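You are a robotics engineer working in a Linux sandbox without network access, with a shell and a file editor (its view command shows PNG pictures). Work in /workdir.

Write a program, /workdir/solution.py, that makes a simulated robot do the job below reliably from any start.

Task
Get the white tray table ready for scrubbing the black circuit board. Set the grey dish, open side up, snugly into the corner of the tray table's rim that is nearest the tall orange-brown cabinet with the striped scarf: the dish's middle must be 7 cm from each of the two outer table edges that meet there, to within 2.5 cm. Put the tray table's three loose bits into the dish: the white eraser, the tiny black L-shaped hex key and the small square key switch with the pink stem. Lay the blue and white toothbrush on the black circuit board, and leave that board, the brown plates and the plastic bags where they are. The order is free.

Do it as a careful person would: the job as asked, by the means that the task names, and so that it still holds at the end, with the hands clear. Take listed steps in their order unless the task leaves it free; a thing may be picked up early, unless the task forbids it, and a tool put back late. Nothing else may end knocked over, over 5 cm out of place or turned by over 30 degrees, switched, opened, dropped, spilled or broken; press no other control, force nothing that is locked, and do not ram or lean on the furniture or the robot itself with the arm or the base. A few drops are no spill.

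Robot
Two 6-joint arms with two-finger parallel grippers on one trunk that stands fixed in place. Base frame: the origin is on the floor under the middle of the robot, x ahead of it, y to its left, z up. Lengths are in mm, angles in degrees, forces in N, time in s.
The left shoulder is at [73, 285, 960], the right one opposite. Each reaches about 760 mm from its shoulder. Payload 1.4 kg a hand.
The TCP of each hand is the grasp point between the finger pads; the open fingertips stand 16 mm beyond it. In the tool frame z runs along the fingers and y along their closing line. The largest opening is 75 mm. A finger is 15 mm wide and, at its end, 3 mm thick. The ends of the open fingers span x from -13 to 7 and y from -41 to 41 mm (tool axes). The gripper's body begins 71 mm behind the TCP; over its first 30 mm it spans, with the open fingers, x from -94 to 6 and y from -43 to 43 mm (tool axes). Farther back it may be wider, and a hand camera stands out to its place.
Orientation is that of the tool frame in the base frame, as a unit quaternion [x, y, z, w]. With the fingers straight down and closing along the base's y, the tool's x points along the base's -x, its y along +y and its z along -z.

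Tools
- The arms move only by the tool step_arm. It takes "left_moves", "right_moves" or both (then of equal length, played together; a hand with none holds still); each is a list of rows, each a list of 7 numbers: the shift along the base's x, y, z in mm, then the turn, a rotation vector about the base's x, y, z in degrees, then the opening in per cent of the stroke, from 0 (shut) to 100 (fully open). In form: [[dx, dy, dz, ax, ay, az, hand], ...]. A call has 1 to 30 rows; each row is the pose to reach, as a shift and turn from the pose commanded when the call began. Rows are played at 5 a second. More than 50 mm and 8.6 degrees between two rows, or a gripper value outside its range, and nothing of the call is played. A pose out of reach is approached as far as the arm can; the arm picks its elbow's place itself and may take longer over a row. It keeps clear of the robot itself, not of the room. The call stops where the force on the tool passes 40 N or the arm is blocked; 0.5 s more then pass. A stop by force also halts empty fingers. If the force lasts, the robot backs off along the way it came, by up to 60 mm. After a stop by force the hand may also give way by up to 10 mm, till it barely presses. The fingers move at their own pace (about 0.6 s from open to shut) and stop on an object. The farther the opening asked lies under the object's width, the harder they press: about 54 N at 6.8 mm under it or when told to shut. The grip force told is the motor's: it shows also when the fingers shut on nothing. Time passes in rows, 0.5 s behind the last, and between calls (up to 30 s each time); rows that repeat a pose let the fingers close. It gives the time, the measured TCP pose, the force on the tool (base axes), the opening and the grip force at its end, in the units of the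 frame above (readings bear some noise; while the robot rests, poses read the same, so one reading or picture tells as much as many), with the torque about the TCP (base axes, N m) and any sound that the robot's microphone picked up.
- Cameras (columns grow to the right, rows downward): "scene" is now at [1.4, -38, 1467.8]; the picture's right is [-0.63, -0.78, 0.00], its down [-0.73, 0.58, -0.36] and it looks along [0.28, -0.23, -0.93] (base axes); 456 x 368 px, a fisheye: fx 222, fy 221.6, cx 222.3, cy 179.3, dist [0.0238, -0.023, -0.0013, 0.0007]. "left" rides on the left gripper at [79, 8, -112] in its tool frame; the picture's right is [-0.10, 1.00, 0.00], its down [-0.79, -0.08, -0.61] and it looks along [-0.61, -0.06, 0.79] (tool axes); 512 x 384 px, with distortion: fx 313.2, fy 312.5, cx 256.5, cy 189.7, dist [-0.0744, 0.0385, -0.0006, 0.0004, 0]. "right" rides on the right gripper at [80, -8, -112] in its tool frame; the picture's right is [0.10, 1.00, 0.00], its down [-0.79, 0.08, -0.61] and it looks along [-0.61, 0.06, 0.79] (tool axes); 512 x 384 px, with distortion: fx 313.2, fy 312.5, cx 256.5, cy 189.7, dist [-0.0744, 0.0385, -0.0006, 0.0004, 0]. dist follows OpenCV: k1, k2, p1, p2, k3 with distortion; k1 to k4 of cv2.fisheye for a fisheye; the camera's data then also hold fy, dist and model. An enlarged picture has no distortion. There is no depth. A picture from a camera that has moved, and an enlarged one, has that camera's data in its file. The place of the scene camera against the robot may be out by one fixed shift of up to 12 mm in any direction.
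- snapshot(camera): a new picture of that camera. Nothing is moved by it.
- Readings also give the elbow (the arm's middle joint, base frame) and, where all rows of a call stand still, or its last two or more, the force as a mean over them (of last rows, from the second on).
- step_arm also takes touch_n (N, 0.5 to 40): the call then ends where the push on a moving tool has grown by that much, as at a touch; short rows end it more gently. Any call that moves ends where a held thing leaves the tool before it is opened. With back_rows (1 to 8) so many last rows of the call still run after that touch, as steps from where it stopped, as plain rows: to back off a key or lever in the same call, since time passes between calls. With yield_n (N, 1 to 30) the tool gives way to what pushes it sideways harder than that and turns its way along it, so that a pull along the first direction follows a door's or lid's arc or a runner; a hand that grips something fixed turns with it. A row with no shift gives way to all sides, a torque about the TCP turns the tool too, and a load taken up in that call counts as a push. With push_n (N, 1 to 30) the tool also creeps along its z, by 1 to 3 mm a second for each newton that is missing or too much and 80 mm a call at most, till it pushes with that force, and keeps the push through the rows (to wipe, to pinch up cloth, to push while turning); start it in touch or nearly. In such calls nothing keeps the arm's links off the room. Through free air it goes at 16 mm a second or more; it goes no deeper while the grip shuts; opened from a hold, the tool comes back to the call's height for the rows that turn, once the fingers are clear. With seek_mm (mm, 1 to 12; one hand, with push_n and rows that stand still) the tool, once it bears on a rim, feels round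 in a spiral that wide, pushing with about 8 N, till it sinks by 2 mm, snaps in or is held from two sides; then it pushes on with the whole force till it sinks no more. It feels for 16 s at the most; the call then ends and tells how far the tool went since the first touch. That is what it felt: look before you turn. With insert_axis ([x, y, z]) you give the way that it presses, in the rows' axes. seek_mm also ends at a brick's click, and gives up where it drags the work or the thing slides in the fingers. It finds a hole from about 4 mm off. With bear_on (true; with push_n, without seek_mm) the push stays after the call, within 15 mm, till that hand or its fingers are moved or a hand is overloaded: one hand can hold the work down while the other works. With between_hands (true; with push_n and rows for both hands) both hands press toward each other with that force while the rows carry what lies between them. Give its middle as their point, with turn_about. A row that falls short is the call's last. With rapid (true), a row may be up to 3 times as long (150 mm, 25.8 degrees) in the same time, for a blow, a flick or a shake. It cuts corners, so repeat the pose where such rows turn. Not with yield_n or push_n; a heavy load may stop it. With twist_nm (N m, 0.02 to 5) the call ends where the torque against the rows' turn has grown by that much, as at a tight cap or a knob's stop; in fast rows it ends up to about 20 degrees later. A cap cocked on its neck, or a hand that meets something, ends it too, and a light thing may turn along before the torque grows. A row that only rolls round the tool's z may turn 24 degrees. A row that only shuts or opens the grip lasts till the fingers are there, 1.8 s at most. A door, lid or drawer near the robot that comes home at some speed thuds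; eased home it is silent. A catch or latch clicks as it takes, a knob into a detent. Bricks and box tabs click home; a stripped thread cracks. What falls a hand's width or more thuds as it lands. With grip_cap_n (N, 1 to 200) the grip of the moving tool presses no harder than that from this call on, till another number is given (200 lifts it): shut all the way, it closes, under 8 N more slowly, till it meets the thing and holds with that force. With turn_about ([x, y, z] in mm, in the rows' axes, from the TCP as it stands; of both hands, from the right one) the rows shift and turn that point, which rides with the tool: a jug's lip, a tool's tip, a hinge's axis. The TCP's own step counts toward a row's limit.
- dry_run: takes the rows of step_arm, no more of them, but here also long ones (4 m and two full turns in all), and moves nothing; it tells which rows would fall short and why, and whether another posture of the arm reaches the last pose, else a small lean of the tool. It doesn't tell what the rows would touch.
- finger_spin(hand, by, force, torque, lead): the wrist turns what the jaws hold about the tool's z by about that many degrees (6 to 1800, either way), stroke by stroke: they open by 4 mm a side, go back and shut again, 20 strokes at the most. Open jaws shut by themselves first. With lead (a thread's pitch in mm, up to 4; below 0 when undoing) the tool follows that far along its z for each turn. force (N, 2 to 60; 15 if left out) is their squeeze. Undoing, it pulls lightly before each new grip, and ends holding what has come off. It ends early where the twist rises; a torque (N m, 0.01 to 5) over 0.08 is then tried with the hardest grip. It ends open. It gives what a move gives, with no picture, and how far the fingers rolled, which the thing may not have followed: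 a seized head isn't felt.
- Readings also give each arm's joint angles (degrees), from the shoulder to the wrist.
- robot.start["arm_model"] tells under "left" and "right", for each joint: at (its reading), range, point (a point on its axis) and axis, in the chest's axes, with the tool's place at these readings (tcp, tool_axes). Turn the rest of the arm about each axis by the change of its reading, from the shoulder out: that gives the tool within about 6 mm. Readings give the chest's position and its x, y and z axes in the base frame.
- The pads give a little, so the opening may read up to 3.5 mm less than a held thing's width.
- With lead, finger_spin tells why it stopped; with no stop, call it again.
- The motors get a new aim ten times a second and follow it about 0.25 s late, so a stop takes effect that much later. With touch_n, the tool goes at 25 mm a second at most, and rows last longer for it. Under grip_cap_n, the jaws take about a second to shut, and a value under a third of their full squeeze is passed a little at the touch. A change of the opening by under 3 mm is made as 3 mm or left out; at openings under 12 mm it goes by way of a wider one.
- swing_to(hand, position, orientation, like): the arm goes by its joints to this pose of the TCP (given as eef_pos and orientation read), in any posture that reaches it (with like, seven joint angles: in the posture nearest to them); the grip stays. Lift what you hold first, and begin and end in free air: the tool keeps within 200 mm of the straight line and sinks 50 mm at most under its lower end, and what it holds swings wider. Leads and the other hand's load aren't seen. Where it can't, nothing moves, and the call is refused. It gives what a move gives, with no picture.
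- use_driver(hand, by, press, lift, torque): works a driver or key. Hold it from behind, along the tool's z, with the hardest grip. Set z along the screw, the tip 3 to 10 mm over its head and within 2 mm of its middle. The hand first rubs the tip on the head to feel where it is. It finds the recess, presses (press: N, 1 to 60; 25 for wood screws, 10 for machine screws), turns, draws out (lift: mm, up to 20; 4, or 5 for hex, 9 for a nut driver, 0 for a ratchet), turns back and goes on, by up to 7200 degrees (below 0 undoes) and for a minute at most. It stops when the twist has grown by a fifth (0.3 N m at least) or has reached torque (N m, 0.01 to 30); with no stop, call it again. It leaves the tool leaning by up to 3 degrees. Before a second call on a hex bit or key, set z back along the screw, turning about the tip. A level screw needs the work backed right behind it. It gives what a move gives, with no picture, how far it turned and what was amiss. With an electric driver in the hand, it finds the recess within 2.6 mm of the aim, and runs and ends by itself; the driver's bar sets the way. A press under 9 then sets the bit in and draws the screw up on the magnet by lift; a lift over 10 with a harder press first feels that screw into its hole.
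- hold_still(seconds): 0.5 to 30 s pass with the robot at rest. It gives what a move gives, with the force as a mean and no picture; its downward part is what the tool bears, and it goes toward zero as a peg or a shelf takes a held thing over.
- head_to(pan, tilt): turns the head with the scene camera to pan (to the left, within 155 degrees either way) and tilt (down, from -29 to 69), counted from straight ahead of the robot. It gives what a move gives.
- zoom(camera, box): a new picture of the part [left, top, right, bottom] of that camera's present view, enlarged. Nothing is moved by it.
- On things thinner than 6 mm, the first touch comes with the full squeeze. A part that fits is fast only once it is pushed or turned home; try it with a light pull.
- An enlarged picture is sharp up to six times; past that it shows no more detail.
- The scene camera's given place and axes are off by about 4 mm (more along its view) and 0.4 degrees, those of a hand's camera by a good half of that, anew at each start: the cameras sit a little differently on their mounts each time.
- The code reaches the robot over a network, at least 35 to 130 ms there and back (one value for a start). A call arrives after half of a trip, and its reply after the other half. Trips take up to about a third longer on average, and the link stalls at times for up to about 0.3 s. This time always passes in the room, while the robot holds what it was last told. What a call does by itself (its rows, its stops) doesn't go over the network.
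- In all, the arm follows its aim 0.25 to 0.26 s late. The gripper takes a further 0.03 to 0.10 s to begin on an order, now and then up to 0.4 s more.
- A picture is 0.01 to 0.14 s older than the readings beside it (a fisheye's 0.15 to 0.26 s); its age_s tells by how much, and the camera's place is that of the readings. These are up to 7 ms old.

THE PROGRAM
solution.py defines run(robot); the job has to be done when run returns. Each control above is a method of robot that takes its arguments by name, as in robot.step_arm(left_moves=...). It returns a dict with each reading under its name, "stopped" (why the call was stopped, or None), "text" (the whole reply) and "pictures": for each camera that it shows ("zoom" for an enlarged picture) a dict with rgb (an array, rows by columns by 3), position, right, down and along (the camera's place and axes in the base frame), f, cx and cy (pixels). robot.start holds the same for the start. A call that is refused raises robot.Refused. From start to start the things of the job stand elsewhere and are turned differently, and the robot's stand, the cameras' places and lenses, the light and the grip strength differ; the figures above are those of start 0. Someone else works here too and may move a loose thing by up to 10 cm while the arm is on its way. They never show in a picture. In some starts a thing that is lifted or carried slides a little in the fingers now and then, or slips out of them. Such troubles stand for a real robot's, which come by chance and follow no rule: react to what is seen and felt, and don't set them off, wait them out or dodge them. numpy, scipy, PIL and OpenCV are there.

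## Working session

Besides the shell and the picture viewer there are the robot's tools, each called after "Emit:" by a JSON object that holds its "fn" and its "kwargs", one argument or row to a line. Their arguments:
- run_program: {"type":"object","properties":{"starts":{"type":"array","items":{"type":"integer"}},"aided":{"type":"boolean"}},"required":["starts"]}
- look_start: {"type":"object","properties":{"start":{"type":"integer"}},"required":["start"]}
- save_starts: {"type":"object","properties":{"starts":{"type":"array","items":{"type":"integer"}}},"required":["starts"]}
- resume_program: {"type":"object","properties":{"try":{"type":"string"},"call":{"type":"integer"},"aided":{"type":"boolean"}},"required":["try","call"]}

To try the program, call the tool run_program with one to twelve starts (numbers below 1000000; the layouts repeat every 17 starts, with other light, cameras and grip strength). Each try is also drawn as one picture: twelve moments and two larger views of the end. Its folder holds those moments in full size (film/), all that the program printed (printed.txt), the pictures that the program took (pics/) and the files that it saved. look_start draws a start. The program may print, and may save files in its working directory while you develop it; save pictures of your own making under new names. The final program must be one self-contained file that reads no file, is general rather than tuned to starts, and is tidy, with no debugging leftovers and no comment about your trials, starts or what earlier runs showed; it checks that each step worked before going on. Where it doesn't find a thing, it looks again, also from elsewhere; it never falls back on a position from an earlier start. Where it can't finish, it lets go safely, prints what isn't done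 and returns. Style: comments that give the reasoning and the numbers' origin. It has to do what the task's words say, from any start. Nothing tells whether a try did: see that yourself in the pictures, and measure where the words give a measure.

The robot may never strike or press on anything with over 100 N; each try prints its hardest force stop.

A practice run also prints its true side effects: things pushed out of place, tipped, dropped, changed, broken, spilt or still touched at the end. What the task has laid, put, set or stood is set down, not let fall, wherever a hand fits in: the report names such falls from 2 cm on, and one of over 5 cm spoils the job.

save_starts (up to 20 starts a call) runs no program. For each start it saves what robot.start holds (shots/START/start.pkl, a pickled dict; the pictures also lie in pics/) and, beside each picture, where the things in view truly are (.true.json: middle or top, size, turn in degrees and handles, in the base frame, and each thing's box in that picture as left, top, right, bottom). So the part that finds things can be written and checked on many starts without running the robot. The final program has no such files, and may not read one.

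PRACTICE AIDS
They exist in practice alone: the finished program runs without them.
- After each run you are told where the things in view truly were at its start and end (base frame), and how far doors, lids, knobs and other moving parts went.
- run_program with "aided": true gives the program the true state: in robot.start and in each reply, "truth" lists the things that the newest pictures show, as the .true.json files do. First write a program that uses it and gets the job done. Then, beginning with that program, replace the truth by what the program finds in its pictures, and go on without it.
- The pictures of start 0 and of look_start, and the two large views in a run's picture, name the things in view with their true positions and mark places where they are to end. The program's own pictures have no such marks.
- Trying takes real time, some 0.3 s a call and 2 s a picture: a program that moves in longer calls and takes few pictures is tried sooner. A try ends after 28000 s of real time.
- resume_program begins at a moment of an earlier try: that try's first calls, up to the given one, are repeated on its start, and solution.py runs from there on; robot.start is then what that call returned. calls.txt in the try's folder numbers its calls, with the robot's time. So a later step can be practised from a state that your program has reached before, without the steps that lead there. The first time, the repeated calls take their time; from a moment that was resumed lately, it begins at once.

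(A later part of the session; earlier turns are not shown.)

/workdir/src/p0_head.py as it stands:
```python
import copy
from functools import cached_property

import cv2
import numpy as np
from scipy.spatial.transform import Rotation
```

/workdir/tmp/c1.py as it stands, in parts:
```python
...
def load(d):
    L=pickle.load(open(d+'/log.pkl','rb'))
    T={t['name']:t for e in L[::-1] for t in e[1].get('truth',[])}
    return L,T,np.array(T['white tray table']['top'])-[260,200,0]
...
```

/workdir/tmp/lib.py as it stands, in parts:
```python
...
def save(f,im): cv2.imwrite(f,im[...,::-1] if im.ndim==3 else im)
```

```bash
cd /workdir; cat src/p2_things.py; cat tmp/c1.py tmp/c3.py
```

```text
# ----------------------------------------------------------------- the loose things

def tally(view, points, votes, share=1.0):
    """The mean vote of the probes that are in sight; fewer than 60 % of them count for less."""
    weight = view.shows(points) * share
    whole = np.broadcast_to(share, weight.shape).sum(1)
    return (votes * weight).sum(1) / np.maximum(weight.sum(1), 0.6 * whole + 1e-6)


def walls(view, spots, length, width, corner, spacing):
    """Probes at the foot of a box's sides, their normals, and which sides face the camera."""
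    points, normals = sides(length, width, 0, corner, spacing)
    points, normals = placed(spots, points), placed(spots * [0, 0, 0, 1], normals)
    return points, normals, ((view.eye - points) * normals).sum(-1) > 0


def step_across(view, name, blur, points, normals):
    """A layer's value just inside an edge less its value just outside."""
    reach = normals * 1.6 * blur
    return view.read(name, blur, points - reach) - view.read(name, blur, points + reach)


class Thing:
    """A kind of thing. Its score, up to about 1, says how well it explains a view at a spot."""

    def candidates(self, view):
        """Where in the view it is worth looking."""
        return view.layer("busy", 8) > 0.004

    def find(self, view, near=None, radius=25, ground=None):
        """Its spot and score; the spot is None if nothing in the view is enough like it."""
        stride = round(self.stride / view.step)
        wanted = self.candidates(view) & (view.seen > 0)
        places = view.ground[::stride, ::stride, :2]
        # What is seen of a thing lies beyond its foot, by its height's parallax.
        places = places + (view.eye[:2] - places) * self.height / 2 / view.eye[2]
        if near is None:
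            places = places[wanted[::stride, ::stride]]
        else:
            places = places[np.linalg.norm(places - near[:2], axis=-1) < radius]
        if not len(places):
            return None, 0.0
        floors = ground(places) if ground else np.zeros(len(places))
        yaws = np.arange(0, self.period, self.twist)
        scores = np.array([self.score(view, np.c_[places, floors, np.full(len(places), yaw)],
                                      self.stride / 2) for yaw in yaws])
        best, peaks = (None, 0.0), scores.max(0)
        for _ in range(5):  # the coarse scores are blurred, so several peaks get a closer look
            i = peaks.argmax()
            if peaks[i] <= 0:
                break
            start = np.r_[places[i], floors[i], yaws[scores[:, i].argmax()]]
            best = max(best, self.refine(view, start), key=lambda found: found[1])
            peaks[np.linalg.norm(places - places[i], axis=1) < 2.5 * self.stride] = 0
        return best if best[1] > self.enough else (None, best[1])

    def refine(self, view, spot):
        """Climb to the best spot nearby, in ever smaller steps on ever sharper pictures."""
        pattern = lattice(*[(-2, -1, 0, 1, 2)] * 2, [0], (-2, -1, 0, 1, 2))
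        pattern *= [self.stride, self.stride, 0, self.twist]
        for scale in (0.5, 0.25, 0.12, 0.06):
            spots = spot + pattern * scale
            scores = self.score(view, spots, max(0.5, self.stride * scale * 0.8))
            spot = spots[scores.argmax()]
        return spot, float(scores.max())

    def outline(self, spot):
        """The corners of its footprint."""
        corners = np.array([[1, 1, 0], [1, -1, 0], [-1, -1, 0], [-1, 1, 0]]) / 2
        return apply(flat(spot), corners * [self.length, self.width, 0])[:, :2]


class Dish(Thing):
    name = "grey dish"
    length, width, height = 115, 95, 18
    wall, floor = 2.5, 4  # thickness of its side and of its bottom
    period, stride, twist, enough = 180, 5, 7.5, 0.5

    def candidates(self, view):
        return (view.layer("light", 12) < -0.15) & (view.layer("light", 12) > -1.2)

    def score(self, view, spots, blur):
        points, normals, facing = walls(view, spots, self.length, self.width, 12, 10)
        top = points + [0, 0, self.height]
        # Its outline is the foot of the near sides and the lip of the far ones. The far sides
        # differ from their shadow mostly in hue, which therefore counts three times.
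        outline = np.where(facing[..., None], points, top)
        step = step_across(view, "colour", blur, outline, normals)
        contrast = np.hypot(step.mean(-1), 3 * np.maximum(step[..., 2] - step[..., 0], 0))
        edge = tally(view, outline, np.tanh(contrast / 0.15))
        # Behind the near lip the eye falls on the shaded bottom.
        lip = top - normals * self.wall
        shade = tally(view, lip, np.tanh(-step_across(view, "light", blur, lip, normals) / 0.25), facing)
        inner = top - normals * 14
        level = view.read("light", blur, inner)
        darker = np.tanh((view.read("light", blur, outline + normals * 14) - level) / 0.25)
        grey = tally(view, inner, np.minimum(darker, 1 - view.read("busy", 3, inner) / 0.04).clip(-1, 1))
        return 0.45 * edge + 0.3 * shade + 0.25 * grey


class Eraser(Thing):
    name = "white eraser"
    length, width, height = 45, 24, 12
    period, stride, twist, enough = 180, 3, 12, 0.45

    def score(self, view, spots, blur):
        # White on white: it shows as a plain block that is lighter than the soft shadow which
        # surrounds it on all sides. The crease above its near sides may go either way.
        points, normals, facing = walls(view, spots, self.length, self.width, 3, 4.5)
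        top = points + [0, 0, self.height]
        outline = np.where(facing[..., None], points, top)
        edge = tally(view, outline, np.tanh(step_across(view, "light", blur, outline, normals) / 0.08))
        crease = np.tanh(np.abs(step_across(view, "light", blur, top, normals)) / 0.08)
        face = placed(spots, lattice((-15, -5, 5, 15), (-6, 0, 6), [self.height]))
        flaws = np.maximum(view.read("busy", 1, face) / 0.03, -view.read("light", blur, face) - 0.5)
        return 0.8 * edge + 0.2 * tally(view, top, crease, facing) - 0.6 * flaws.clip(0, 1.5).mean(1)


class Switch(Thing):
    name = "key switch"
    length, width, height = 16, 16, 15
    period, stride, twist, enough = 90, 2, 15, 0.5

    def candidates(self, view):
        return cv2.dilate(view.layer("pink", 1), disc(7 / view.step)) > 0.05

    def score(self, view, spots, blur):
        # A black base 14 mm square and 6 high, a white cap up to 11 mm, a pink stem on it.
        points, normals, facing = walls(view, spots, 14, 14, 2.5, 3)
        foot = np.tanh(-step_across(view, "light", blur, points, normals) / 0.4)
        seam = points - normals * 0.5 + [0, 0, 6]
        cap = np.tanh(step_across(view, "light", blur, seam, normals) / 0.4)
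        stem = view.read("pink", max(blur, 0.8), placed(spots, [[0, 0, 13.5]]))[:, 0]
        around = view.read("pink", 0.8, placed(spots, lattice((-5, 5), (-5, 5), [11]))).max(1)
        shape = (tally(view, points, foot, facing) + tally(view, seam, cap, facing)) / 2
        return 0.6 * shape + 0.4 * np.tanh((stem - np.maximum(around, 0)) / 0.12)


class HexKey(Thing):
    name = "hex key"
    length, width, height = 32, 13, 2
    period, stride, twist, enough = 720, 2, 10, 0.5  # yaws from 360 on: lying on its other side
    # The middle line of its two legs; the long one runs along x, 5.5 mm from the footprint's middle.
    LINE = np.array([[x, -5.5, 1] for x in np.linspace(-12.5, 15, 10)]
                    + [[-15, y, 1] for y in (-3, -0.3, 2.4, 5)])
    ACROSS = np.array([[0, 1, 0]] * 10 + [[1, 0, 0]] * 4)
    CLEAR = np.array([[20, -5.5, 1], [-20, -5.5, 1], [-15, -10.5, 1], [-15, 10.5, 1], [-21, 2, 1],
                      [-6, -12, 1], [8, -12, 1], [-5, 2, 1], [8, 1, 1]])

    def candidates(self, view):
        return (cv2.dilate(view.layer("dark", 0.5), disc(8 / view.step)) > 0.15) & (view.layer("busy", 8) < 0.04)

    @staticmethod
    def face_up(spot):
        """1, or -1 where the key lies on its other side, so that its y is mirrored."""
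        return np.where(np.asarray(spot)[..., 3] % 720 < 360, 1, -1)

    def score(self, view, spots, blur):
        def probes(points):
            mirrored = self.face_up(spots)[:, None, None] < 0
            return np.where(mirrored, placed(spots, points * [1, -1, 1]), placed(spots, points))

        # A thin line that is darker than both its banks, and ends where the key ends.
        line, bank = probes(self.LINE), self.ACROSS * (1.8 + 1.5 * blur)
        banks = np.minimum(view.read("light", blur, probes(self.LINE + bank)),
                           view.read("light", blur, probes(self.LINE - bank)))
        ridge = np.tanh((banks - view.read("light", blur, line)) * (0.5 + blur) / 0.35)
        stray = np.tanh(view.read("dark", blur, probes(self.CLEAR)) / 0.5).mean(1)
        return tally(view, line, ridge) - 0.8 * stray


class Brush(Thing):
    name = "toothbrush"
    length, width, height = 190, 15, 17
    period, stride, twist, enough = 360, 4, 6, 0.5
    # Along x, toward the head: the blue grip runs from -73 to -1 mm, with these half widths.
    GRIP = np.array([[-68, 7.0], [-58, 7.4], [-48, 7.5], [-38, 7.4], [-28, 7.0], [-18, 6.4], [-7, 5.7]])

    def candidates(self, view):
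        grip = cv2.erode(view.blue, disc(2 / view.step)) > 0.6
        return cv2.distanceTransform((~grip).astype(np.uint8), cv2.DIST_L2, 3) * view.step < 14

    def score(self, view, spots, blur):
        x, half = np.r_[self.GRIP, self.GRIP * [1, -1]].T
        points = np.r_[np.c_[x, half, 0 * x + 5], lattice((-73, -1), (-2, 0, 2), [8.5])]
        normals = np.r_[np.c_[0 * x, np.sign(half), 0 * x], lattice((-1, 1), (0, 0, 0), [0])]
        points, normals = placed(spots, points), placed(spots * [0, 0, 0, 1], normals)
        grip = tally(view, points, step_across(view, "blue", max(blur, 0.8), points, normals))
        # The head's end is the one where the white neck goes on, to the bristles.
        neck = lattice((28, 38, 48, 58), [0], [6])
        banks = np.maximum(*(view.read("light", blur, placed(spots, neck + [0, y, 0])) for y in (-7, 7)))
        ridge = np.tanh((view.read("light", blur, placed(spots, neck)) - banks) / 0.08)
        bristles = placed(spots, lattice((70, 78, 86), [0], [14]))
        head = (ridge * view.shows(placed(spots, neck))).mean(1) + \
            (np.tanh(view.read("busy", 2, bristles) / 0.03) * view.shows(bristles)).mean(1)
        return 0.9 * grip + 0.1 * head


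DISH, ERASER, SWITCH, HEX_KEY, BRUSH = Dish(), Eraser(), Switch(), HexKey(), Brush()
BITS = (ERASER, SWITCH, HEX_KEY)
THINGS = (DISH, BRUSH, *BITS)
import pickle,glob,sys,os
exec(open('/workdir/src/p0_head.py').read()+open('/workdir/src/p1_geometry.py').read()+open('/workdir/src/p2_things.py').read())
from lib import save
np.set_printoptions(precision=2,suppress=True,linewidth=170)
NAMES=['grey test dish','flux brush','white eraser','small hex key','pink stem key switch']
def load(d):
    L=pickle.load(open(d+'/log.pkl','rb'))
    T={t['name']:t for e in L[::-1] for t in e[1].get('truth',[])}
    return L,T,np.array(T['white tray table']['top'])-[260,200,0]
def rim_rows(cam,reach,h=7,r=6,b=-10,rb=2):
    from v1 import rim_points
    P,N=rim_points(cam.eye,h,r,b,rb)
    t=np.arange(-reach,reach+.01,.25)
    prof,ok=cam.sample(P[:,None]+N[:,None]*t[:,None]); prof=prof[...,2]
    g=(prof[:,:-6]-prof[:,6:])/(prof[:,:-6]+prof[:,6:]+20)**.5; off=t[3:-3][g.argmax(1)]
    ok=ok.all(1); return np.c_[N,np.cross(P-cam.eye,N)*np.pi/180][ok],-off[ok]
def fit(cams,**kw):
    p0=cams[0].pose; p=p0
    for reach in (22,8,4,3):
        rows=[rim_rows(c.at(p),reach,**kw) for c in cams]; J=np.vstack([r[0] for r in rows]); y=np.hstack([r[1] for r in rows]); x=np.zeros(6)
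        Pm=np.diag(1/np.array([50,50,50,.3,.3,5])**2)
        for it in range(8):
            w=.1/(1+((y-J@x)/max(.6,reach/2**it))**2); x=np.linalg.solve(J.T@(J*w[:,None])+Pm,J.T@(w*y)-Pm@difference(p,p0))
        p=nudged(p,x)
    return [c.at(p) for c in cams],difference(p,p0)
if __name__=='__main__':
  rows=[]
  for d in sorted(glob.glob('/workdir/runs/004_*')):
    L,T,o=load(d)
    cams=[Camera(e[1]['pictures']['zoom']) for e in L if e[0]=='stile']; cams=[c.at(frame(place=-o)@c.pose) for c in cams]
    cams,dd=fit(cams); print(d[-8:],dd,[round(c.data['f']) for c in cams])
    col=[]
    for n in NAMES[2:]:
        c=np.array(T[n]['centre'])-o
        tv=TopView(cams,c[:2]-[28,35],c[:2]+[42,35],.5); col.append(np.clip(np.exp(tv.colour)*190,0,255)[::-1,::-1])
        e=[e for e in L if e[0]=='hover:'+n]
        if e:
            t=[t for t in e[0][1]['truth'] if t['name']==n]; b=t[0].get('box',[250,100,250,100]) if t else [250,100,250,100]
            im=cv2.getRectSubPix(e[0][1]['pictures']['right']['rgb'],(140,140),((b[0]+b[2])/2,(b[1]+b[3])/2)).astype(float); col.append(np.clip(im*190/np.percentile(im,70),0,255))
        else: col.append(np.zeros((140,140,3)))
    rows.append(np.vstack(col))
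  save('/workdir/tmp/a.png',np.hstack(rows).astype(np.uint8))
from c1 import *
import time
OFF={DISH:0,ERASER:90,SWITCH:0,HEX_KEY:0,BRUSH:0}
RES=[]
for d in sorted(glob.glob('/workdir/runs/004_*')):
    L,T,o=load(d)
    cams=[Camera(e[1]['pictures']['zoom']) for e in L if e[0]=='stile']; cams=[c.at(frame(place=-o)@c.pose) for c in cams]
    cams,dd=fit(cams); t0=time.time()
    tv=TopView(cams,(2,2),(525,398),.6); out=d[-7:]; r=[]
    for th,n in zip(THINGS,NAMES):
        sp,sc=th.find(tv); c=np.array(T[n]['centre'])-o
        if sp is None: out+=f' | none {sc:.2f}'; continue
        r.append(sp)
        e=sp[:2]-c[:2]
        if th is HEX_KEY: e=e@turn([0,0,sp[3]])[:2,:2]
        tv2=copy.copy(tv); tv2.seen=tv.seen*(np.linalg.norm(tv.ground[...,:2]-sp[:2],axis=-1)>th.length/2+12)
        _,s2=th.find(tv2)
        out+=f' | {sc:.2f}/{s2:.2f} {e[0]:4.1f} {e[1]:4.1f} {wrapped(sp[3]-T[n]["yaw"]-OFF[th],th.period):5.1f}'
    print(out,f'{time.time()-t0:.1f}s')
```

```bash
cd /workdir; cat tmp/v1.py tmp/v2.py tmp/k1.py tmp/lib.py tmp/collect.py
```

```text
import numpy as np, cv2, pickle
from scipy.spatial.transform import Rotation as Rot
from scipy.optimize import least_squares
from lib import save, boxpts
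class View:
    def __init__(s,p,R=None,c=None):
        s.p=p; s.rgb=p['rgb'].astype(np.float32)
        s.R=Rot.from_matrix(np.stack([p['right'],p['down'],p['along']],1)).as_matrix() if R is None else R
        s.c=np.array(p['position'],float) if c is None else c
    def moved(s,d):
        v=View.__new__(View); v.p=s.p; v.rgb=s.rgb; v.R=Rot.from_rotvec(d[3:],degrees=True).as_matrix()@s.R; v.c=s.c+d[:3]; return v
    def project(s,P):
        p=s.p; q=(np.asarray(P,float)-s.c)@s.R
        z=np.maximum(q[...,2],1e-3); x=q[...,0]/z; y=q[...,1]/z
        d=p.get('dist')
        if d is not None:
            if p['model']=='fisheye':
                r=np.hypot(x,y); th=np.arctan(r); t2=th*th
                k=th*(1+d[0]*t2+d[1]*t2**2+d[2]*t2**3+d[3]*t2**4)/np.maximum(r,1e-9); x,y=x*k,y*k
            else:
                r2=np.minimum(x*x+y*y,1.5); k=1+d[0]*r2+d[1]*r2**2+d[4]*r2**3
                x,y=x*k+2*d[2]*x*y+d[3]*(r2+2*x*x), y*k+d[2]*(r2+2*y*y)+2*d[3]*x*y
        return np.stack([p['f']*x+p['cx'],p.get('fy',p['f'])*y+p['cy']],-1)
    def sample(s,P,img=None):
        uv=s.project(P).astype(np.float32); img=s.rgb if img is None else img
        sh=uv.shape[:-1]; uv2=uv.reshape(-1,sh[-1],2)
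        out=cv2.remap(img,uv2[...,0],uv2[...,1],cv2.INTER_LINEAR,borderMode=cv2.BORDER_REPLICATE)
        h,w=img.shape[:2]
        ok=(uv[...,0]>1)&(uv[...,0]<w-2)&(uv[...,1]>1)&(uv[...,1]<h-2)
        return out.reshape(sh+img.shape[2:]),ok
def grid(x0,x1,y0,y1,step,z=0):
    X,Y=np.meshgrid(np.arange(x0,x1,step),np.arange(y0,y1,step),indexing='ij')
    return np.stack([X,Y,np.full_like(X,z,dtype=float)],-1).astype(float)
L_,W_=520,400
def rim_points(c,h=10,r=6,b=-12,rb=2):
    # table frame: origin at near right corner; returns points, outward normals
    P=[];N=[]
    for a,d,n,ln in (((0,0),(0,1),(-1,0),W_),((L_,0),(0,1),(1,0),W_),((0,0),(1,0),(0,-1),L_),((0,W_),(1,0),(0,1),L_)):
        a=np.array([*a,0.]);d=np.array([*d,0.]);n=np.array([*n,0.])
        out=(c-a)@n>0
        o=a-n*(rb if out else r)+[0,0,(b+rb) if out else h-r]
        v=c-o; v-=d*(v@d); v/=np.linalg.norm(v); m=np.cross(d,v); m*=np.sign(m@n)
        t=np.arange(30,ln-29,6.)
        P.append(o+m*(rb if out else r)+t[:,None]*d); N.append(np.tile(m,(len(t),1)))
    return np.vstack(P),np.vstack(N)
def fit_table(v,**kw):
    img=cv2.GaussianBlur(np.log(v.rgb[...,2]+12),(0,0),0.8)
    img=cv2.GaussianBlur(v.rgb[...,2],(0,0),0.8)
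    v0=v; d=np.zeros(6)
    for reach in (20,6,3):
        P,N=rim_points(v.c,**kw)
        t=np.arange(-reach,reach+.01,.25)
        prof,ok=v.sample(P[:,None]+N[:,None]*t[:,None],img)
        g=(prof[:,:-4]-prof[:,4:])/(prof[:,:-4]+prof[:,4:]+20)**.5; k=g.argmax(1); off=t[2:-2][k]
        Q=P+N*off[:,None]; uv=v.project(Q); n2=v.project(Q+N)-uv; sc=np.linalg.norm(n2,axis=1); n2/=sc[:,None]
        good=ok.all(1)
        def res(d):
            w=v0.moved(d); return np.r_[(((w.project(P)-uv)*n2).sum(1)/sc)[good]/1.0, d[:3]/100,d[3:5]/.4,d[5]/10]
        o=least_squares(res,d,loss='cauchy',f_scale=max(.7,reach/8)); d=o.x; v=v0.moved(d)
    return v,d,res(d)[:-6]
def table_view(p,T):
    o=np.array(T['white tray table']['top'])-[260,200,0]
    v=View(p); v.c=v.c-o; return v,o
if __name__=='__main__':
  np.set_printoptions(precision=2,suppress=True,linewidth=150)
  ims=[]
  for s in (2,4,8):
    L=pickle.load(open(f'../runs/003_start{s}/log.pkl','rb'))
    T={t['name']:t for e in L[::-1] for t in e[1].get('truth',[])}
    v,o=table_view([e for e in L if e[0]=='szoom'][0][1]['pictures']['zoom'],T)
    v,d,r=fit_table(v); print(s,d,np.median(abs(r)))
    G=grid(-20,400,-20,420,.67,8); im,_=v.sample(G); im=np.clip(im*1.4,0,255).astype(np.uint8)
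    for n in ['black circuit board','brown stepped plate','flux brush','pink stem key switch','small hex key','white eraser','grey test dish']:
        b=boxpts(T[n])[4:]-o; b=v.c+(b-v.c)*((8-v.c[2])/(b[:,2]-v.c[2]))[:,None]
        cv2.polylines(im,[np.round((b[:,1::-1]+20)/.67).astype(int)],True,(255,0,0),1)
    ims.append(im[::-1,::-1])
  save('a.png',np.hstack(ims))
from v1 import *
import sys
def inbox(G,t,o,m):
    c=np.array(t['centre'][:2])-o[:2]; a=np.radians(t['yaw']); d=G[...,:2]-c
    u=d@[np.cos(a),np.sin(a)]; w=d@[-np.sin(a),np.cos(a)]
    return (abs(u)<t['size'][0]/2+m)&(abs(w)<t['size'][1]/2+m)
def finger_mask(shape):
    m=np.ones(shape,np.float32)
    cv2.fillPoly(m,[np.array([[160,135],[190,135],[190,295],[260,295],[260,335],[320,335],[320,175],[330,145],[355,145],[512,300],[512,384],[0,384],[0,280]])],0)
    return m
def band(I,ok,s1,s2):
    ok=ok.astype(np.float32); f=lambda s:cv2.GaussianBlur(I*ok,(0,0),s)/(cv2.GaussianBlur(ok,(0,0),s)+1e-6)
    return f(s1)-f(s2)
def lg(rgb): return np.log(rgb.mean(-1)+15)
def align(v,ref,G,valid,levels=((4,12,4),(2,6,4),(1.2,3.5,6)),search=True):
    hm=finger_mask(v.rgb.shape[:2]); img=np.dstack([lg(v.rgb),hm])
    def warp(v):
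        s,ok=v.sample(G,img); d=G-v.c
        return s[...,0],ok&(s[...,1]>.99)&valid&(d@v.R[:,2]>0)&(np.linalg.norm(d,axis=-1)<3*-d[...,2])
    if search:
        best=[]
        Gs=G[::4,::4]; vs=valid[::4,::4]; rs=band(cv2.GaussianBlur(ref,(0,0),2)[::4,::4],vs,.7,3); im2=cv2.GaussianBlur(img,(0,0),2)
        for a in np.arange(-8,8.1,2):
          for b in np.arange(-8,8.1,2):
            for c in (-3,0,3):
              w=v.moved(np.array([0,0,0,a,b,c])); s,ok=w.sample(Gs,im2); ok=ok&(s[...,1]>.99)&vs
              cur=band(s[...,0],ok,.7,3); best.append(((cur*rs)[ok].sum()/np.sqrt((cur**2)[ok].sum()*(rs**2)[ok].sum()+1e-9),a,b,c))
        _,a,b,c=max(best); v=v.moved(np.array([0,0,0,a,b,c]))
    for s1,s2,n in levels:
      for it in range(n):
        I,ok=warp(v); cur=band(I,ok,s1,s2); rf=band(ref,ok,s1,s2)
        use=cv2.erode(ok.astype(np.uint8),np.ones((5,5),np.uint8))>0
        gain=np.sqrt((rf[use]**2).sum()/(cur[use]**2).sum()); cur*=gain
        gx,gy=np.gradient((cur+rf)/2); d=(G-v.c)[use]; g=np.stack([gx[use],gy[use]],1)
        g3=np.c_[g,-(g*d[:,:2]).sum(1)/d[:,2]]
        J=np.c_[g3,np.cross(d,g3)*np.pi/180]; r=(cur-rf)[use]
        w=1/(1+(r/.05)**2)*(150/np.linalg.norm(d,axis=1))**2
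        H=J.T@(J*w[:,None]); step=np.linalg.solve(H+1e-4*np.eye(6),J.T@(w*r)); v=v.moved(step)
    ncc=(cur*rf)[use].sum()/np.sqrt((cur**2)[use].sum()*(rf**2)[use].sum())
    return v,ncc,np.where(ok,cur,0),np.where(ok,rf,0),step
OUT=[]
if __name__=='__main__':
  np.set_printoptions(precision=1,suppress=True,linewidth=150)
  for s in map(int,sys.argv[1:]):
    L=pickle.load(open(f'../runs/003_start{s}/log.pkl','rb'))
    T={t['name']:t for e in L[::-1] for t in e[1].get('truth',[])}
    v0,o=table_view([e for e in L if e[0]=='szoom'][0][1]['pictures']['zoom'],T)
    sv,d,r=fit_table(v0,h=7,b=-10); print(d)
    G=grid(14,506,14,386,1.,2); 
    G[inbox(G,T['black circuit board'],o,12),2]=7.5; G[inbox(G,T['flux brush'],o,5),2]=6; G[G[...,0]>285,2]=5
    G[...,2]=cv2.GaussianBlur(G[...,2],(0,0),2)
    valid=np.ones(G.shape[:2],bool)
    for n,m in(('grey test dish',22),('white eraser',14),('pink stem key switch',12)): valid&=~inbox(G,T[n],o,m)
    ref=np.zeros(G.shape[:2],np.float32); ref[:]=lg(sv.sample(G)[0])
    for e in L:
        if e[0]=='stile':
            w=table_view(e[1]['pictures']['zoom'],T)[0].moved(d); im,ok=w.sample(G); ref[ok]=lg(im)[ok]
    ims=[]
    for e in L:
        if e[0]!='hand': continue
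        v,_=table_view(e[1]['pictures']['right'],T)
        w,ncc,a,b,st=align(v,ref,G,valid)
        tcp=np.array(e[2]['right_eef_pos'])-o; Rt=Rot.from_quat(e[2]['right_orientation'])
        dR=Rot.from_matrix(w.R@v.R.T); tcp2=w.c+dR.apply(tcp-v.c)
        OUT.append((s,e[2],v.c+o,v.R,w.c+o,w.R,ncc))
        if s!=8 and len(OUT)%2: print(np.array(e[2]['right_eef_pos']),'ncc %.2f'%ncc,'dT',tcp2-tcp,'rot',dR.as_rotvec(degrees=True),'tool',Rt.inv().apply(dR.as_rotvec(degrees=True)))
        ims.append(np.clip(np.dstack([a,b,b])*400+128,0,255).astype(np.uint8)[::-1,::-1])
    save('a.png',np.vstack([np.hstack(ims[0:10:2]),np.hstack(ims[14:24:2])]))
  pickle.dump(OUT,open('poses.pkl','wb'))
import numpy as np,pickle
from scipy.spatial.transform import Rotation as Rot
from scipy.optimize import least_squares
np.set_printoptions(precision=1,suppress=True,linewidth=170)
OUT=pickle.load(open('poses.pkl','rb'))
def fk(m,q):
    R=np.eye(3);t=np.zeros(3);ax=[];pt=[]
    for a,p,q0,qi in zip(m['axis'],m['point'],m['at'],q):
        a=np.array(a);p=np.array(p)
        if not a.any(): continue
        ax.append(R@a);pt.append(R@p+t+[0,0,960])
        Ri=Rot.from_rotvec(a*(qi-q0),degrees=True).as_matrix(); t=t+R@(p-Ri@p); R=R@Ri
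    return R@np.array(m['tcp'])+t+[0,0,960],R@np.array(m['tool_axes']).T,np.array(ax),np.array(pt)
for s in (2,4,8):
    m=pickle.load(open(f'../shots/{s}/start.pkl','rb'))['arm_model']['right']
    D=[e for e in OUT if e[0]==s and e[-1]>.58]
    A=[];y=[]
    for _,r,c0,R0,c1,R1,ncc in D:
        p,R,ax,pt=fk(m,r['right_joint angles']); tcp=np.array(r['right_eef_pos'])
        dR=Rot.from_matrix(R1@R0.T); y.append(np.r_[c1+dR.apply(tcp-c0)-tcp,dR.as_rotvec(degrees=True)])
        J=np.vstack([np.cross(ax,tcp-pt).T*np.pi/180,ax.T])
        B=np.vstack([np.eye(3),np.zeros((3,3))]); C=np.vstack([R,np.zeros((3,3))])
        Br=np.vstack([np.cross(np.eye(3),tcp-[450,-200,740]).T*np.pi/180,np.eye(3)])
        A.append(np.hstack([J,B,C,Br]))
    print(s,len(D),'fk err',np.linalg.norm(p-tcp))
    A=np.array(A);y=np.array(y); W=np.array([1,1,1,4,4,4.])
    for name,sig in(('joints',[4]*6+[2]*3+[2]*3+[.3]*3),('joints+base',[4]*6+[10]*3+[3]*3+[.5]*3),('const',[1e-3]*6+[10]*3+[3]*3+[5]*3)):
        M=(A*W[None,:,None]).reshape(-1,15); x=np.linalg.solve(M.T@M+np.diag(1/np.array(sig)**2),M.T@(y*W).ravel())
        res=y-A@x; print('  ',name,x,'rms',res.std(0))
import numpy as np, cv2, pickle
from scipy.spatial.transform import Rotation as Rot
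def camR(p):
    R=np.stack([p['right'],p['down'],p['along']],1).astype(float)
    u,_,vt=np.linalg.svd(R); return u@vt
def project(p,P,R=None,c=None):
    R=camR(p) if R is None else R; c=np.array(p['position'],float) if c is None else c
    q=(np.asarray(P,float)-c)@R
    x=q[...,0]/q[...,2]; y=q[...,1]/q[...,2]
    d=p.get('dist')
    if d is not None:
        if p['model']=='fisheye':
            r=np.hypot(x,y); th=np.arctan(r); t2=th*th
            s=th*(1+d[0]*t2+d[1]*t2**2+d[2]*t2**3+d[3]*t2**4)/np.maximum(r,1e-9); x,y=x*s,y*s
        else:
            r2=x*x+y*y; k=1+d[0]*r2+d[1]*r2**2+d[4]*r2**3
            x,y=x*k+2*d[2]*x*y+d[3]*(r2+2*x*x), y*k+d[2]*(r2+2*y*y)+2*d[3]*x*y
    return np.stack([p['f']*x+p['cx'],p.get('fy',p['f'])*y+p['cy']],-1)
def topdown(p,x0,x1,y0,y1,z=740,s=1.0,R=None,c=None):
    xs=np.arange(x1,x0,-1/s); ys=np.arange(y1,y0,-1/s)
    X,Y=np.meshgrid(xs,ys,indexing='ij')
    uv=project(p,np.stack([X,Y,np.full_like(X,z)],-1),R,c).astype(np.float32)
    return cv2.remap(p['rgb'],uv[...,0],uv[...,1],cv2.INTER_CUBIC)
def boxpts(t):
    c=np.array(t['centre']); s=np.array(t['size'])/2; R=Rot.from_euler('z',t['yaw'],degrees=True)
    return c+R.apply(np.array([[a,b,d] for d in(-1,1) for a,b in((1,1),(1,-1),(-1,-1),(-1,1))])*s)
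def save(f,im): cv2.imwrite(f,im[...,::-1] if im.ndim==3 else im)
import numpy as np, pickle, time
from scipy.spatial.transform import Rotation as Rot
LOG=[]
DOWN=Rot.from_quat([0,1,0,0])
def ori(yaw,lean): return Rot.from_euler('z',yaw,degrees=True)*Rot.from_euler('y',-lean,degrees=True)*DOWN
def fish(p,P):
    R=np.stack([p['right'],p['down'],p['along']],1); q=(P-p['position'])@R; x=q[:,:2]/q[:,2:]
    r=np.linalg.norm(x,axis=1)[:,None]; th=np.arctan(r); d=p['dist']
    return x/r*th*(1+d[0]*th**2+d[1]*th**4+d[2]*th**6+d[3]*th**8)*[p['f'],p['fy']]+[p['cx'],p['cy']]
def run(robot):
    s=robot.start
    rng=np.random.default_rng(int(s['right_eef_pos'][0]*10+s['pictures']['right']['f']*10))
    T={t['name']:t for t in s['truth']}
    state={'last':s}
    def keep(tag,r):
        LOG.append((tag,r,{k:v for k,v in state['last'].items() if k not in('pictures','truth','text','arm_model')},[cmd['right'][0].copy(),cmd['right'][1].as_quat()]))
        for t in r.get('truth',[]): T[t['name']]=t
        return r
    cmd={h:[np.array(s[h+'_eef_pos'],float),Rot.from_quat(s[h+'_orientation'])] for h in ('left','right')}
    keep('start',s)
    def rows(h,p,R,op,n=None):
        d=np.array(p,float)-cmd[h][0]; w=(R*cmd[h][1].inv()).as_rotvec(degrees=True)
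        n=n or max(2,int(np.ceil(max(np.linalg.norm(d)/30,np.linalg.norm(w)/7))))
        cmd[h]=[np.array(p,float),R]
        return [[*(d*k/n),*(w*k/n),op] for k in range(1,n+1)]
    def go(p,R,op=100):
        rr=rows('right',p,R,op); r=robot.step_arm(right_moves=rr+[rr[-1]]*2); state['last']=r
        return r
    o=np.array(T['white tray table']['top'])-[260,200,0]
    state['last']=robot.step_arm(left_moves=rows('left',[280,260,960],DOWN,100,10),right_moves=rows('right',[280,o[1]+15,1000],DOWN,100,10))
    robot.head_to(pan=0,tilt=55)
    p=keep('scene',robot.snapshot(camera='scene'))['pictures']['scene']
    for x0,x1 in((-30,250),(230,550)):
        for y0,y1 in((-25,210),(190,425)):
            uv=fish(p,o+np.array([[x,y,z] for x in(x0,x1) for y in(y0,y1) for z in (0,15)]))
            keep('stile',robot.zoom(camera='scene',box=[*np.floor(uv.min(0)).tolist(),*np.ceil(uv.max(0)).tolist()]))
    for p,yaw,lean in [([360,-190,900],0,0),([400,-240,860],70,0),([430,-150,860],-50,0),([500,-100,830],10,20),([370,-270,830],0,0)]:
        go(np.array(p)+[o[0]-290,o[1]+350,0],ori(yaw,lean)); keep('hand',robot.snapshot(camera='right'))
    for n in ('grey test dish','flux brush','white eraser','small hex key','pink stem key switch'):
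        if n not in T: continue
        c=np.array(T[n]['centre']); yaw=rng.uniform(-60,60); op=100
        if n=='grey test dish': c=c+[0,48,0]; yaw=0
        if n=='flux brush': c=np.array(T[n]['handles'][0]); yaw=0
        r=np.hypot(c[0]-60,c[1]+300); lean=np.clip((r-440)/4,0,32)
        if lean>0: yaw=yaw/3
        R=ori(yaw,lean)
        go(np.r_[c[:2],830],R,op); go(np.r_[c[:2],740+16+42],R,op); keep('hover:'+n,robot.snapshot(camera='right'))
        go(np.r_[c[:2],830],R,op)
    pickle.dump(LOG,open('log.pkl','wb'))
```

```bash
cd /workdir/tmp; python c1.py; python - <<'E'
import pickle,json
L=pickle.load(open('/workdir/runs/004_start3/log.pkl','rb'))
for t in L[1][1]['truth']: print({k:v for k,v in t.items() if k!='box'})
E
```

```text
4_start1 [ 5.98 -6.47  9.88 -0.02  0.3   0.47] [1240, 1380, 1455, 1647]
_start10 [ 4.23 -1.59 16.91  0.07 -0.13 -0.25] [1240, 1380, 1455, 1647]
_start14 [-6.95  1.54 12.93 -0.05  0.04  0.16] [1240, 1375, 1455, 1647]
_start15 [-7.91  3.2  15.89 -0.08  0.31  0.07] [1288, 1441, 1500, 1697]
_start16 [ 5.47 -3.22  6.53  0.01  0.02  0.18] [1240, 1375, 1455, 1647]
_start19 [ 4.31 -0.83 11.53  0.03  0.3  -0.44] [1288, 1441, 1521, 1697]
4_start3 [-13.04  -5.94   9.68  -0.12   0.33   0.4 ] [1240, 1375, 1455, 1647]
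4_start4 [ 5.41 -4.19 15.58 -0.06  0.12  0.64] [1256, 1447, 1431, 1683]
4_start5 [-9.97  7.32  6.78 -0.02  0.14 -0.08] [1240, 1380, 1455, 1647]
4_start7 [-5.47  3.76  7.44 -0.1   0.43  0.39] [1240, 1380, 1455, 1647]
4_start8 [-2.26  0.08  4.72 -0.07  0.2   0.21] [1240, 1375, 1455, 1647]
4_start9 [ 0.66 13.18  7.66  0.06  0.07 -0.49] [1240, 1375, 1480, 1647]
{'name': 'grey test dish', 'centre': [491.0, -275.0, 749.0], 'size': [115.0, 95.0, 18.0], 'yaw': 5.0, 'tilt': 0, 'foot_top_z': [740.0, 758.0]}
{'name': 'white tray table', 'top': [550.0, -150.0, 740.0], 'size': [476.0, 360.0], 'yaw': 180.0}
{'name': 'white eraser', 'centre': [327.0, -169.0, 746.0], 'size': [24.0, 45.0, 12.0], 'yaw': -162.0, 'tilt': 0, 'foot_top_z': [740.0, 752.0]}
{'name': 'test dish', 'top': [491.0, -275.0, 744.0], 'size': [109.0, 89.0], 'yaw': 5.0}
{'name': 'small hex key', 'centre': [403.0, -172.0, 742.0], 'size': [18.0, 35.0, 6.0], 'yaw': -143.0, 'tilt': 0, 'foot_top_z': [739.0, 745.0]}
{'name': 'flux brush', 'centre': [470.0, -108.0, 748.0], 'size': [190.0, 15.0, 17.0], 'yaw': 179.0, 'tilt': 0, 'foot_top_z': [740.0, 757.0], 'handles': [[508.0, -109.0, 744.0]]}
{'name': 'black circuit board', 'centre': [468.0, -37.0, 747.0], 'size': [188.0, 82.0, 2.0], 'yaw': 180.0, 'tilt': 0, 'foot_top_z': [746.0, 748.0]}
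{'name': 'kitchen scale', 'centre': [330.0, 230.0, 749.0], 'size': [170.0, 220.0, 18.0], 'yaw': 180.0, 'tilt': 0, 'foot_top_z': [740.0, 758.0]}
{'name': 'sponge', 'centre': [275.0, 450.0, 756.0], 'corners': [[245.0, 405.0, 769.0], [305.0, 405.0, 743.0], [305.0, 495.0, 743.0], [245.0, 495.0, 743.0]], 'top_z': 772.0}
{'name': 'striped scarf', 'centre': [121.0, -456.0, 776.0], 'corners': [[65.0, -463.0, 558.0], [176.0, -463.0, 978.0], [176.0, -448.0, 978.0], [66.0, -449.0, 977.0]], 'top_z': 987.0}
{'name': 'flat pin box', 'centre': [368.0, -406.0, 703.0], 'size': [28.0, 60.0, 6.0], 'yaw': 160.0, 'tilt': 0, 'foot_top_z': [700.0, 706.0]}
{'name': 'black probe', 'centre': [526.0, 243.0, 745.0], 'size': [114.0, 12.0, 11.0], 'yaw': -90.0, 'tilt': 9, 'foot_top_z': [739.0, 752.0]}
{'name': 'small white carton', 'centre': [472.0, -406.0, 711.0], 'size': [52.0, 70.0, 22.0], 'yaw': -178.0, 'tilt': 0, 'foot_top_z': [700.0, 722.0]}
{'name': 'red probe', 'centre': [571.0, 243.0, 745.0], 'size': [114.0, 12.0, 11.0], 'yaw': -91.0, 'tilt': 9, 'foot_top_z': [739.0, 752.0]}
{'name': 'black shawl', 'centre': [165.0, -488.0, 671.0], 'corners': [[78.0, -494.0, 448.0], [250.0, -493.0, 898.0], [251.0, -484.0, 388.0], [80.0, -484.0, 897.0]], 'top_z': 905.0}
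{'name': 'coiled black cable', 'centre': [540.0, -416.0, 701.0], 'corners': [[565.0, -443.0, 701.0], [563.0, -393.0, 701.0], [524.0, -389.0, 701.0], [520.0, -437.0, 701.0]], 'top_z': 701.0}
```

View /workdir/tmp/a.png

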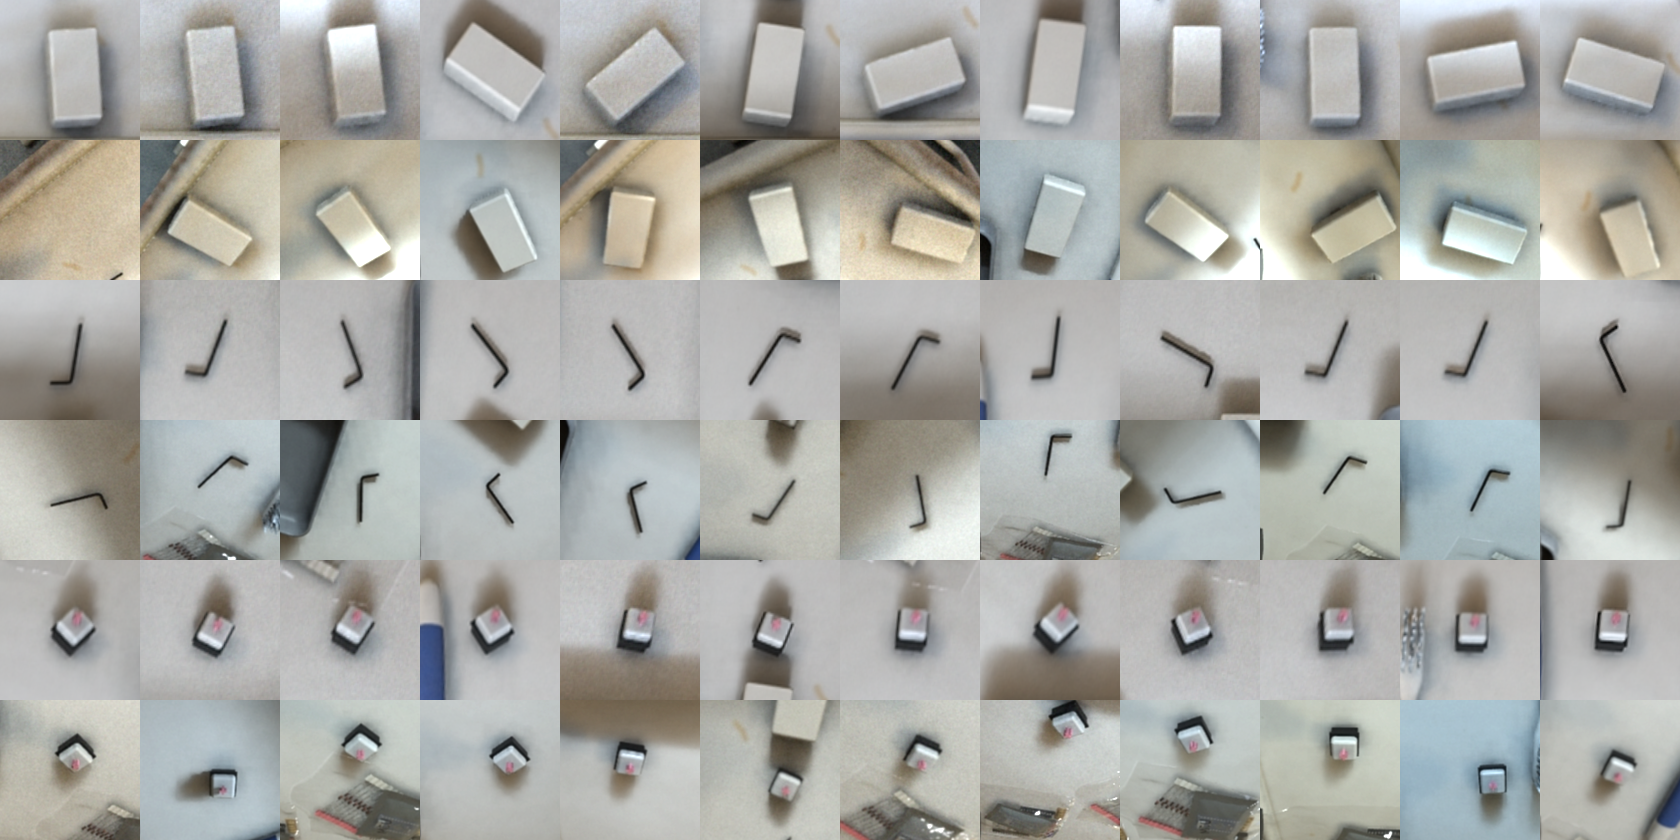

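View /workdir/start0/pics/000_scene.png

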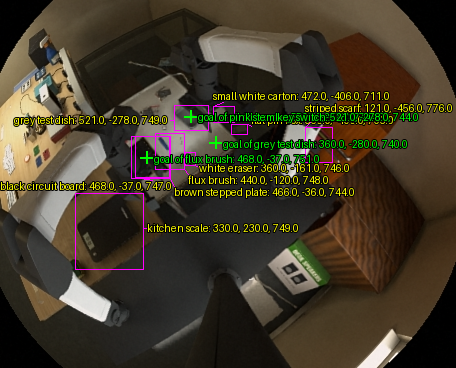

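```bash
cd /workdir/tmp; python - <<'E'
from c1 import *
ims=[]
for d in sorted(glob.glob('/workdir/runs/004_*')):
    L,T,o=load(d)
    ims.append([e for e in L if e[0]=='scene'][0][1]['pictures']['scene']['rgb'])
save('a.png',np.vstack([np.hstack(ims[i:i+4]) for i in (0,4,8)]))
for s in range(17):
    S=pickle.load(open(f'../shots/{s}/start.pkl','rb')); print(s,S['left_eef_pos'],S['right_eef_pos'],S['head pan, tilt'] if 'head pan, tilt' in S else '')
print(S['arm_model']['right']); print([k for k in S])
E
```

```text
0 [273.3, 10.3, 920.6] [301.1, -255.1, 957.4] [-38.7, 68.8]
1 [271.7, 30.0, 920.2] [290.1, -343.9, 919.3] [-30.6, 44.1]
2 [274.4, 10.2, 920.7] [304.5, -250.0, 986.7] [-25.3, 68.8]
3 [273.3, 12.4, 950.8] [317.3, -340.0, 951.4] [15.0, 68.8]
4 [272.8, 18.8, 920.4] [336.6, -382.1, 919.4] [-11.3, 64.7]
5 [332.4, 42.5, 921.3] [319.9, -275.1, 960.5] [9.5, 51.5]
6 [274.0, 3.6, 921.0] [318.6, -342.8, 919.7] [-9.4, 57.4]
7 [273.8, -16.5, 921.4] [287.8, -269.2, 1009.3] [-5.5, 64.3]
8 [273.1, -9.7, 920.9] [275.8, -283.1, 962.2] [7.6, 50.3]
9 [273.7, -11.4, 920.8] [285.0, -272.5, 967.0] [-24.1, 57.3]
10 [272.7, 25.3, 920.9] [326.0, -268.6, 974.4] [-33.3, 49.9]
11 [272.9, 27.6, 940.7] [308.0, -246.3, 951.1] [-10.3, 68.8]
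12 [270.4, -12.9, 951.8] [341.6, -380.6, 920.1] [-19.3, 68.8]
13 [271.5, 18.4, 943.4] [298.5, -345.9, 1012.4] [-23.5, 62.1]
14 [273.4, 15.0, 977.2] [284.1, -275.2, 1020.6] [-7.9, 40.7]
15 [270.7, 29.5, 970.5] [338.3, -253.1, 1010.1] [-12.5, 39.5]
16 [273.2, 16.3, 920.7] [296.0, -336.7, 982.1] [-34.7, 64.8]
{'at': [-7.58, 2.08, 0.0, 101.96, 75.81, 89.62, -8.1], 'range': [[-148.0, 173.0], [-88.0, 118.0], [0.0, 0.0], [2.0, 175.0], [-88.0, 88.0], [2.0, 178.0], [-118.0, 118.0]], 'point': [[60.0, -300.0, -40.9], [79.8, -302.6, 0.0], [79.8, -302.6, 0.0], [89.3, -303.9, 263.8], [339.4, -337.1, 262.6], [378.7, -342.4, 188.7], [339.7, -337.0, 153.3]], 'axis': [[0.0, 0.0, 1.0], [0.1319, 0.9913, 0.0], [0.0, 0.0, 0.0], [0.1319, 0.9913, 0.0], [0.1319, 0.9913, 0.0], [-0.9913, 0.1319, -0.0026], [0.0035, 0.0062, -1.0]], 'slides': [False, False, False, False, False, False, False], 'tcp': [296.1, -336.6, 22.1], 'tool_axes': [[-1.0, -0.009, -0.0036], [-0.0091, 0.9999, 0.0062], [0.0035, 0.0062, -1.0]]}
['stopped', 'text', 'time_s', 'left_eef_pos', 'left_orientation', 'left_ft_force', 'left_moment', 'left_opening', 'left_grip_force', 'left_joint angles', 'left_elbow', 'right_eef_pos', 'right_orientation', 'right_ft_force', 'right_moment', 'right_opening', 'right_grip_force', 'right_joint angles', 'right_elbow', 'chest position', 'chest axes', 'head pan, tilt', 'pictures', 'arm_model']
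```

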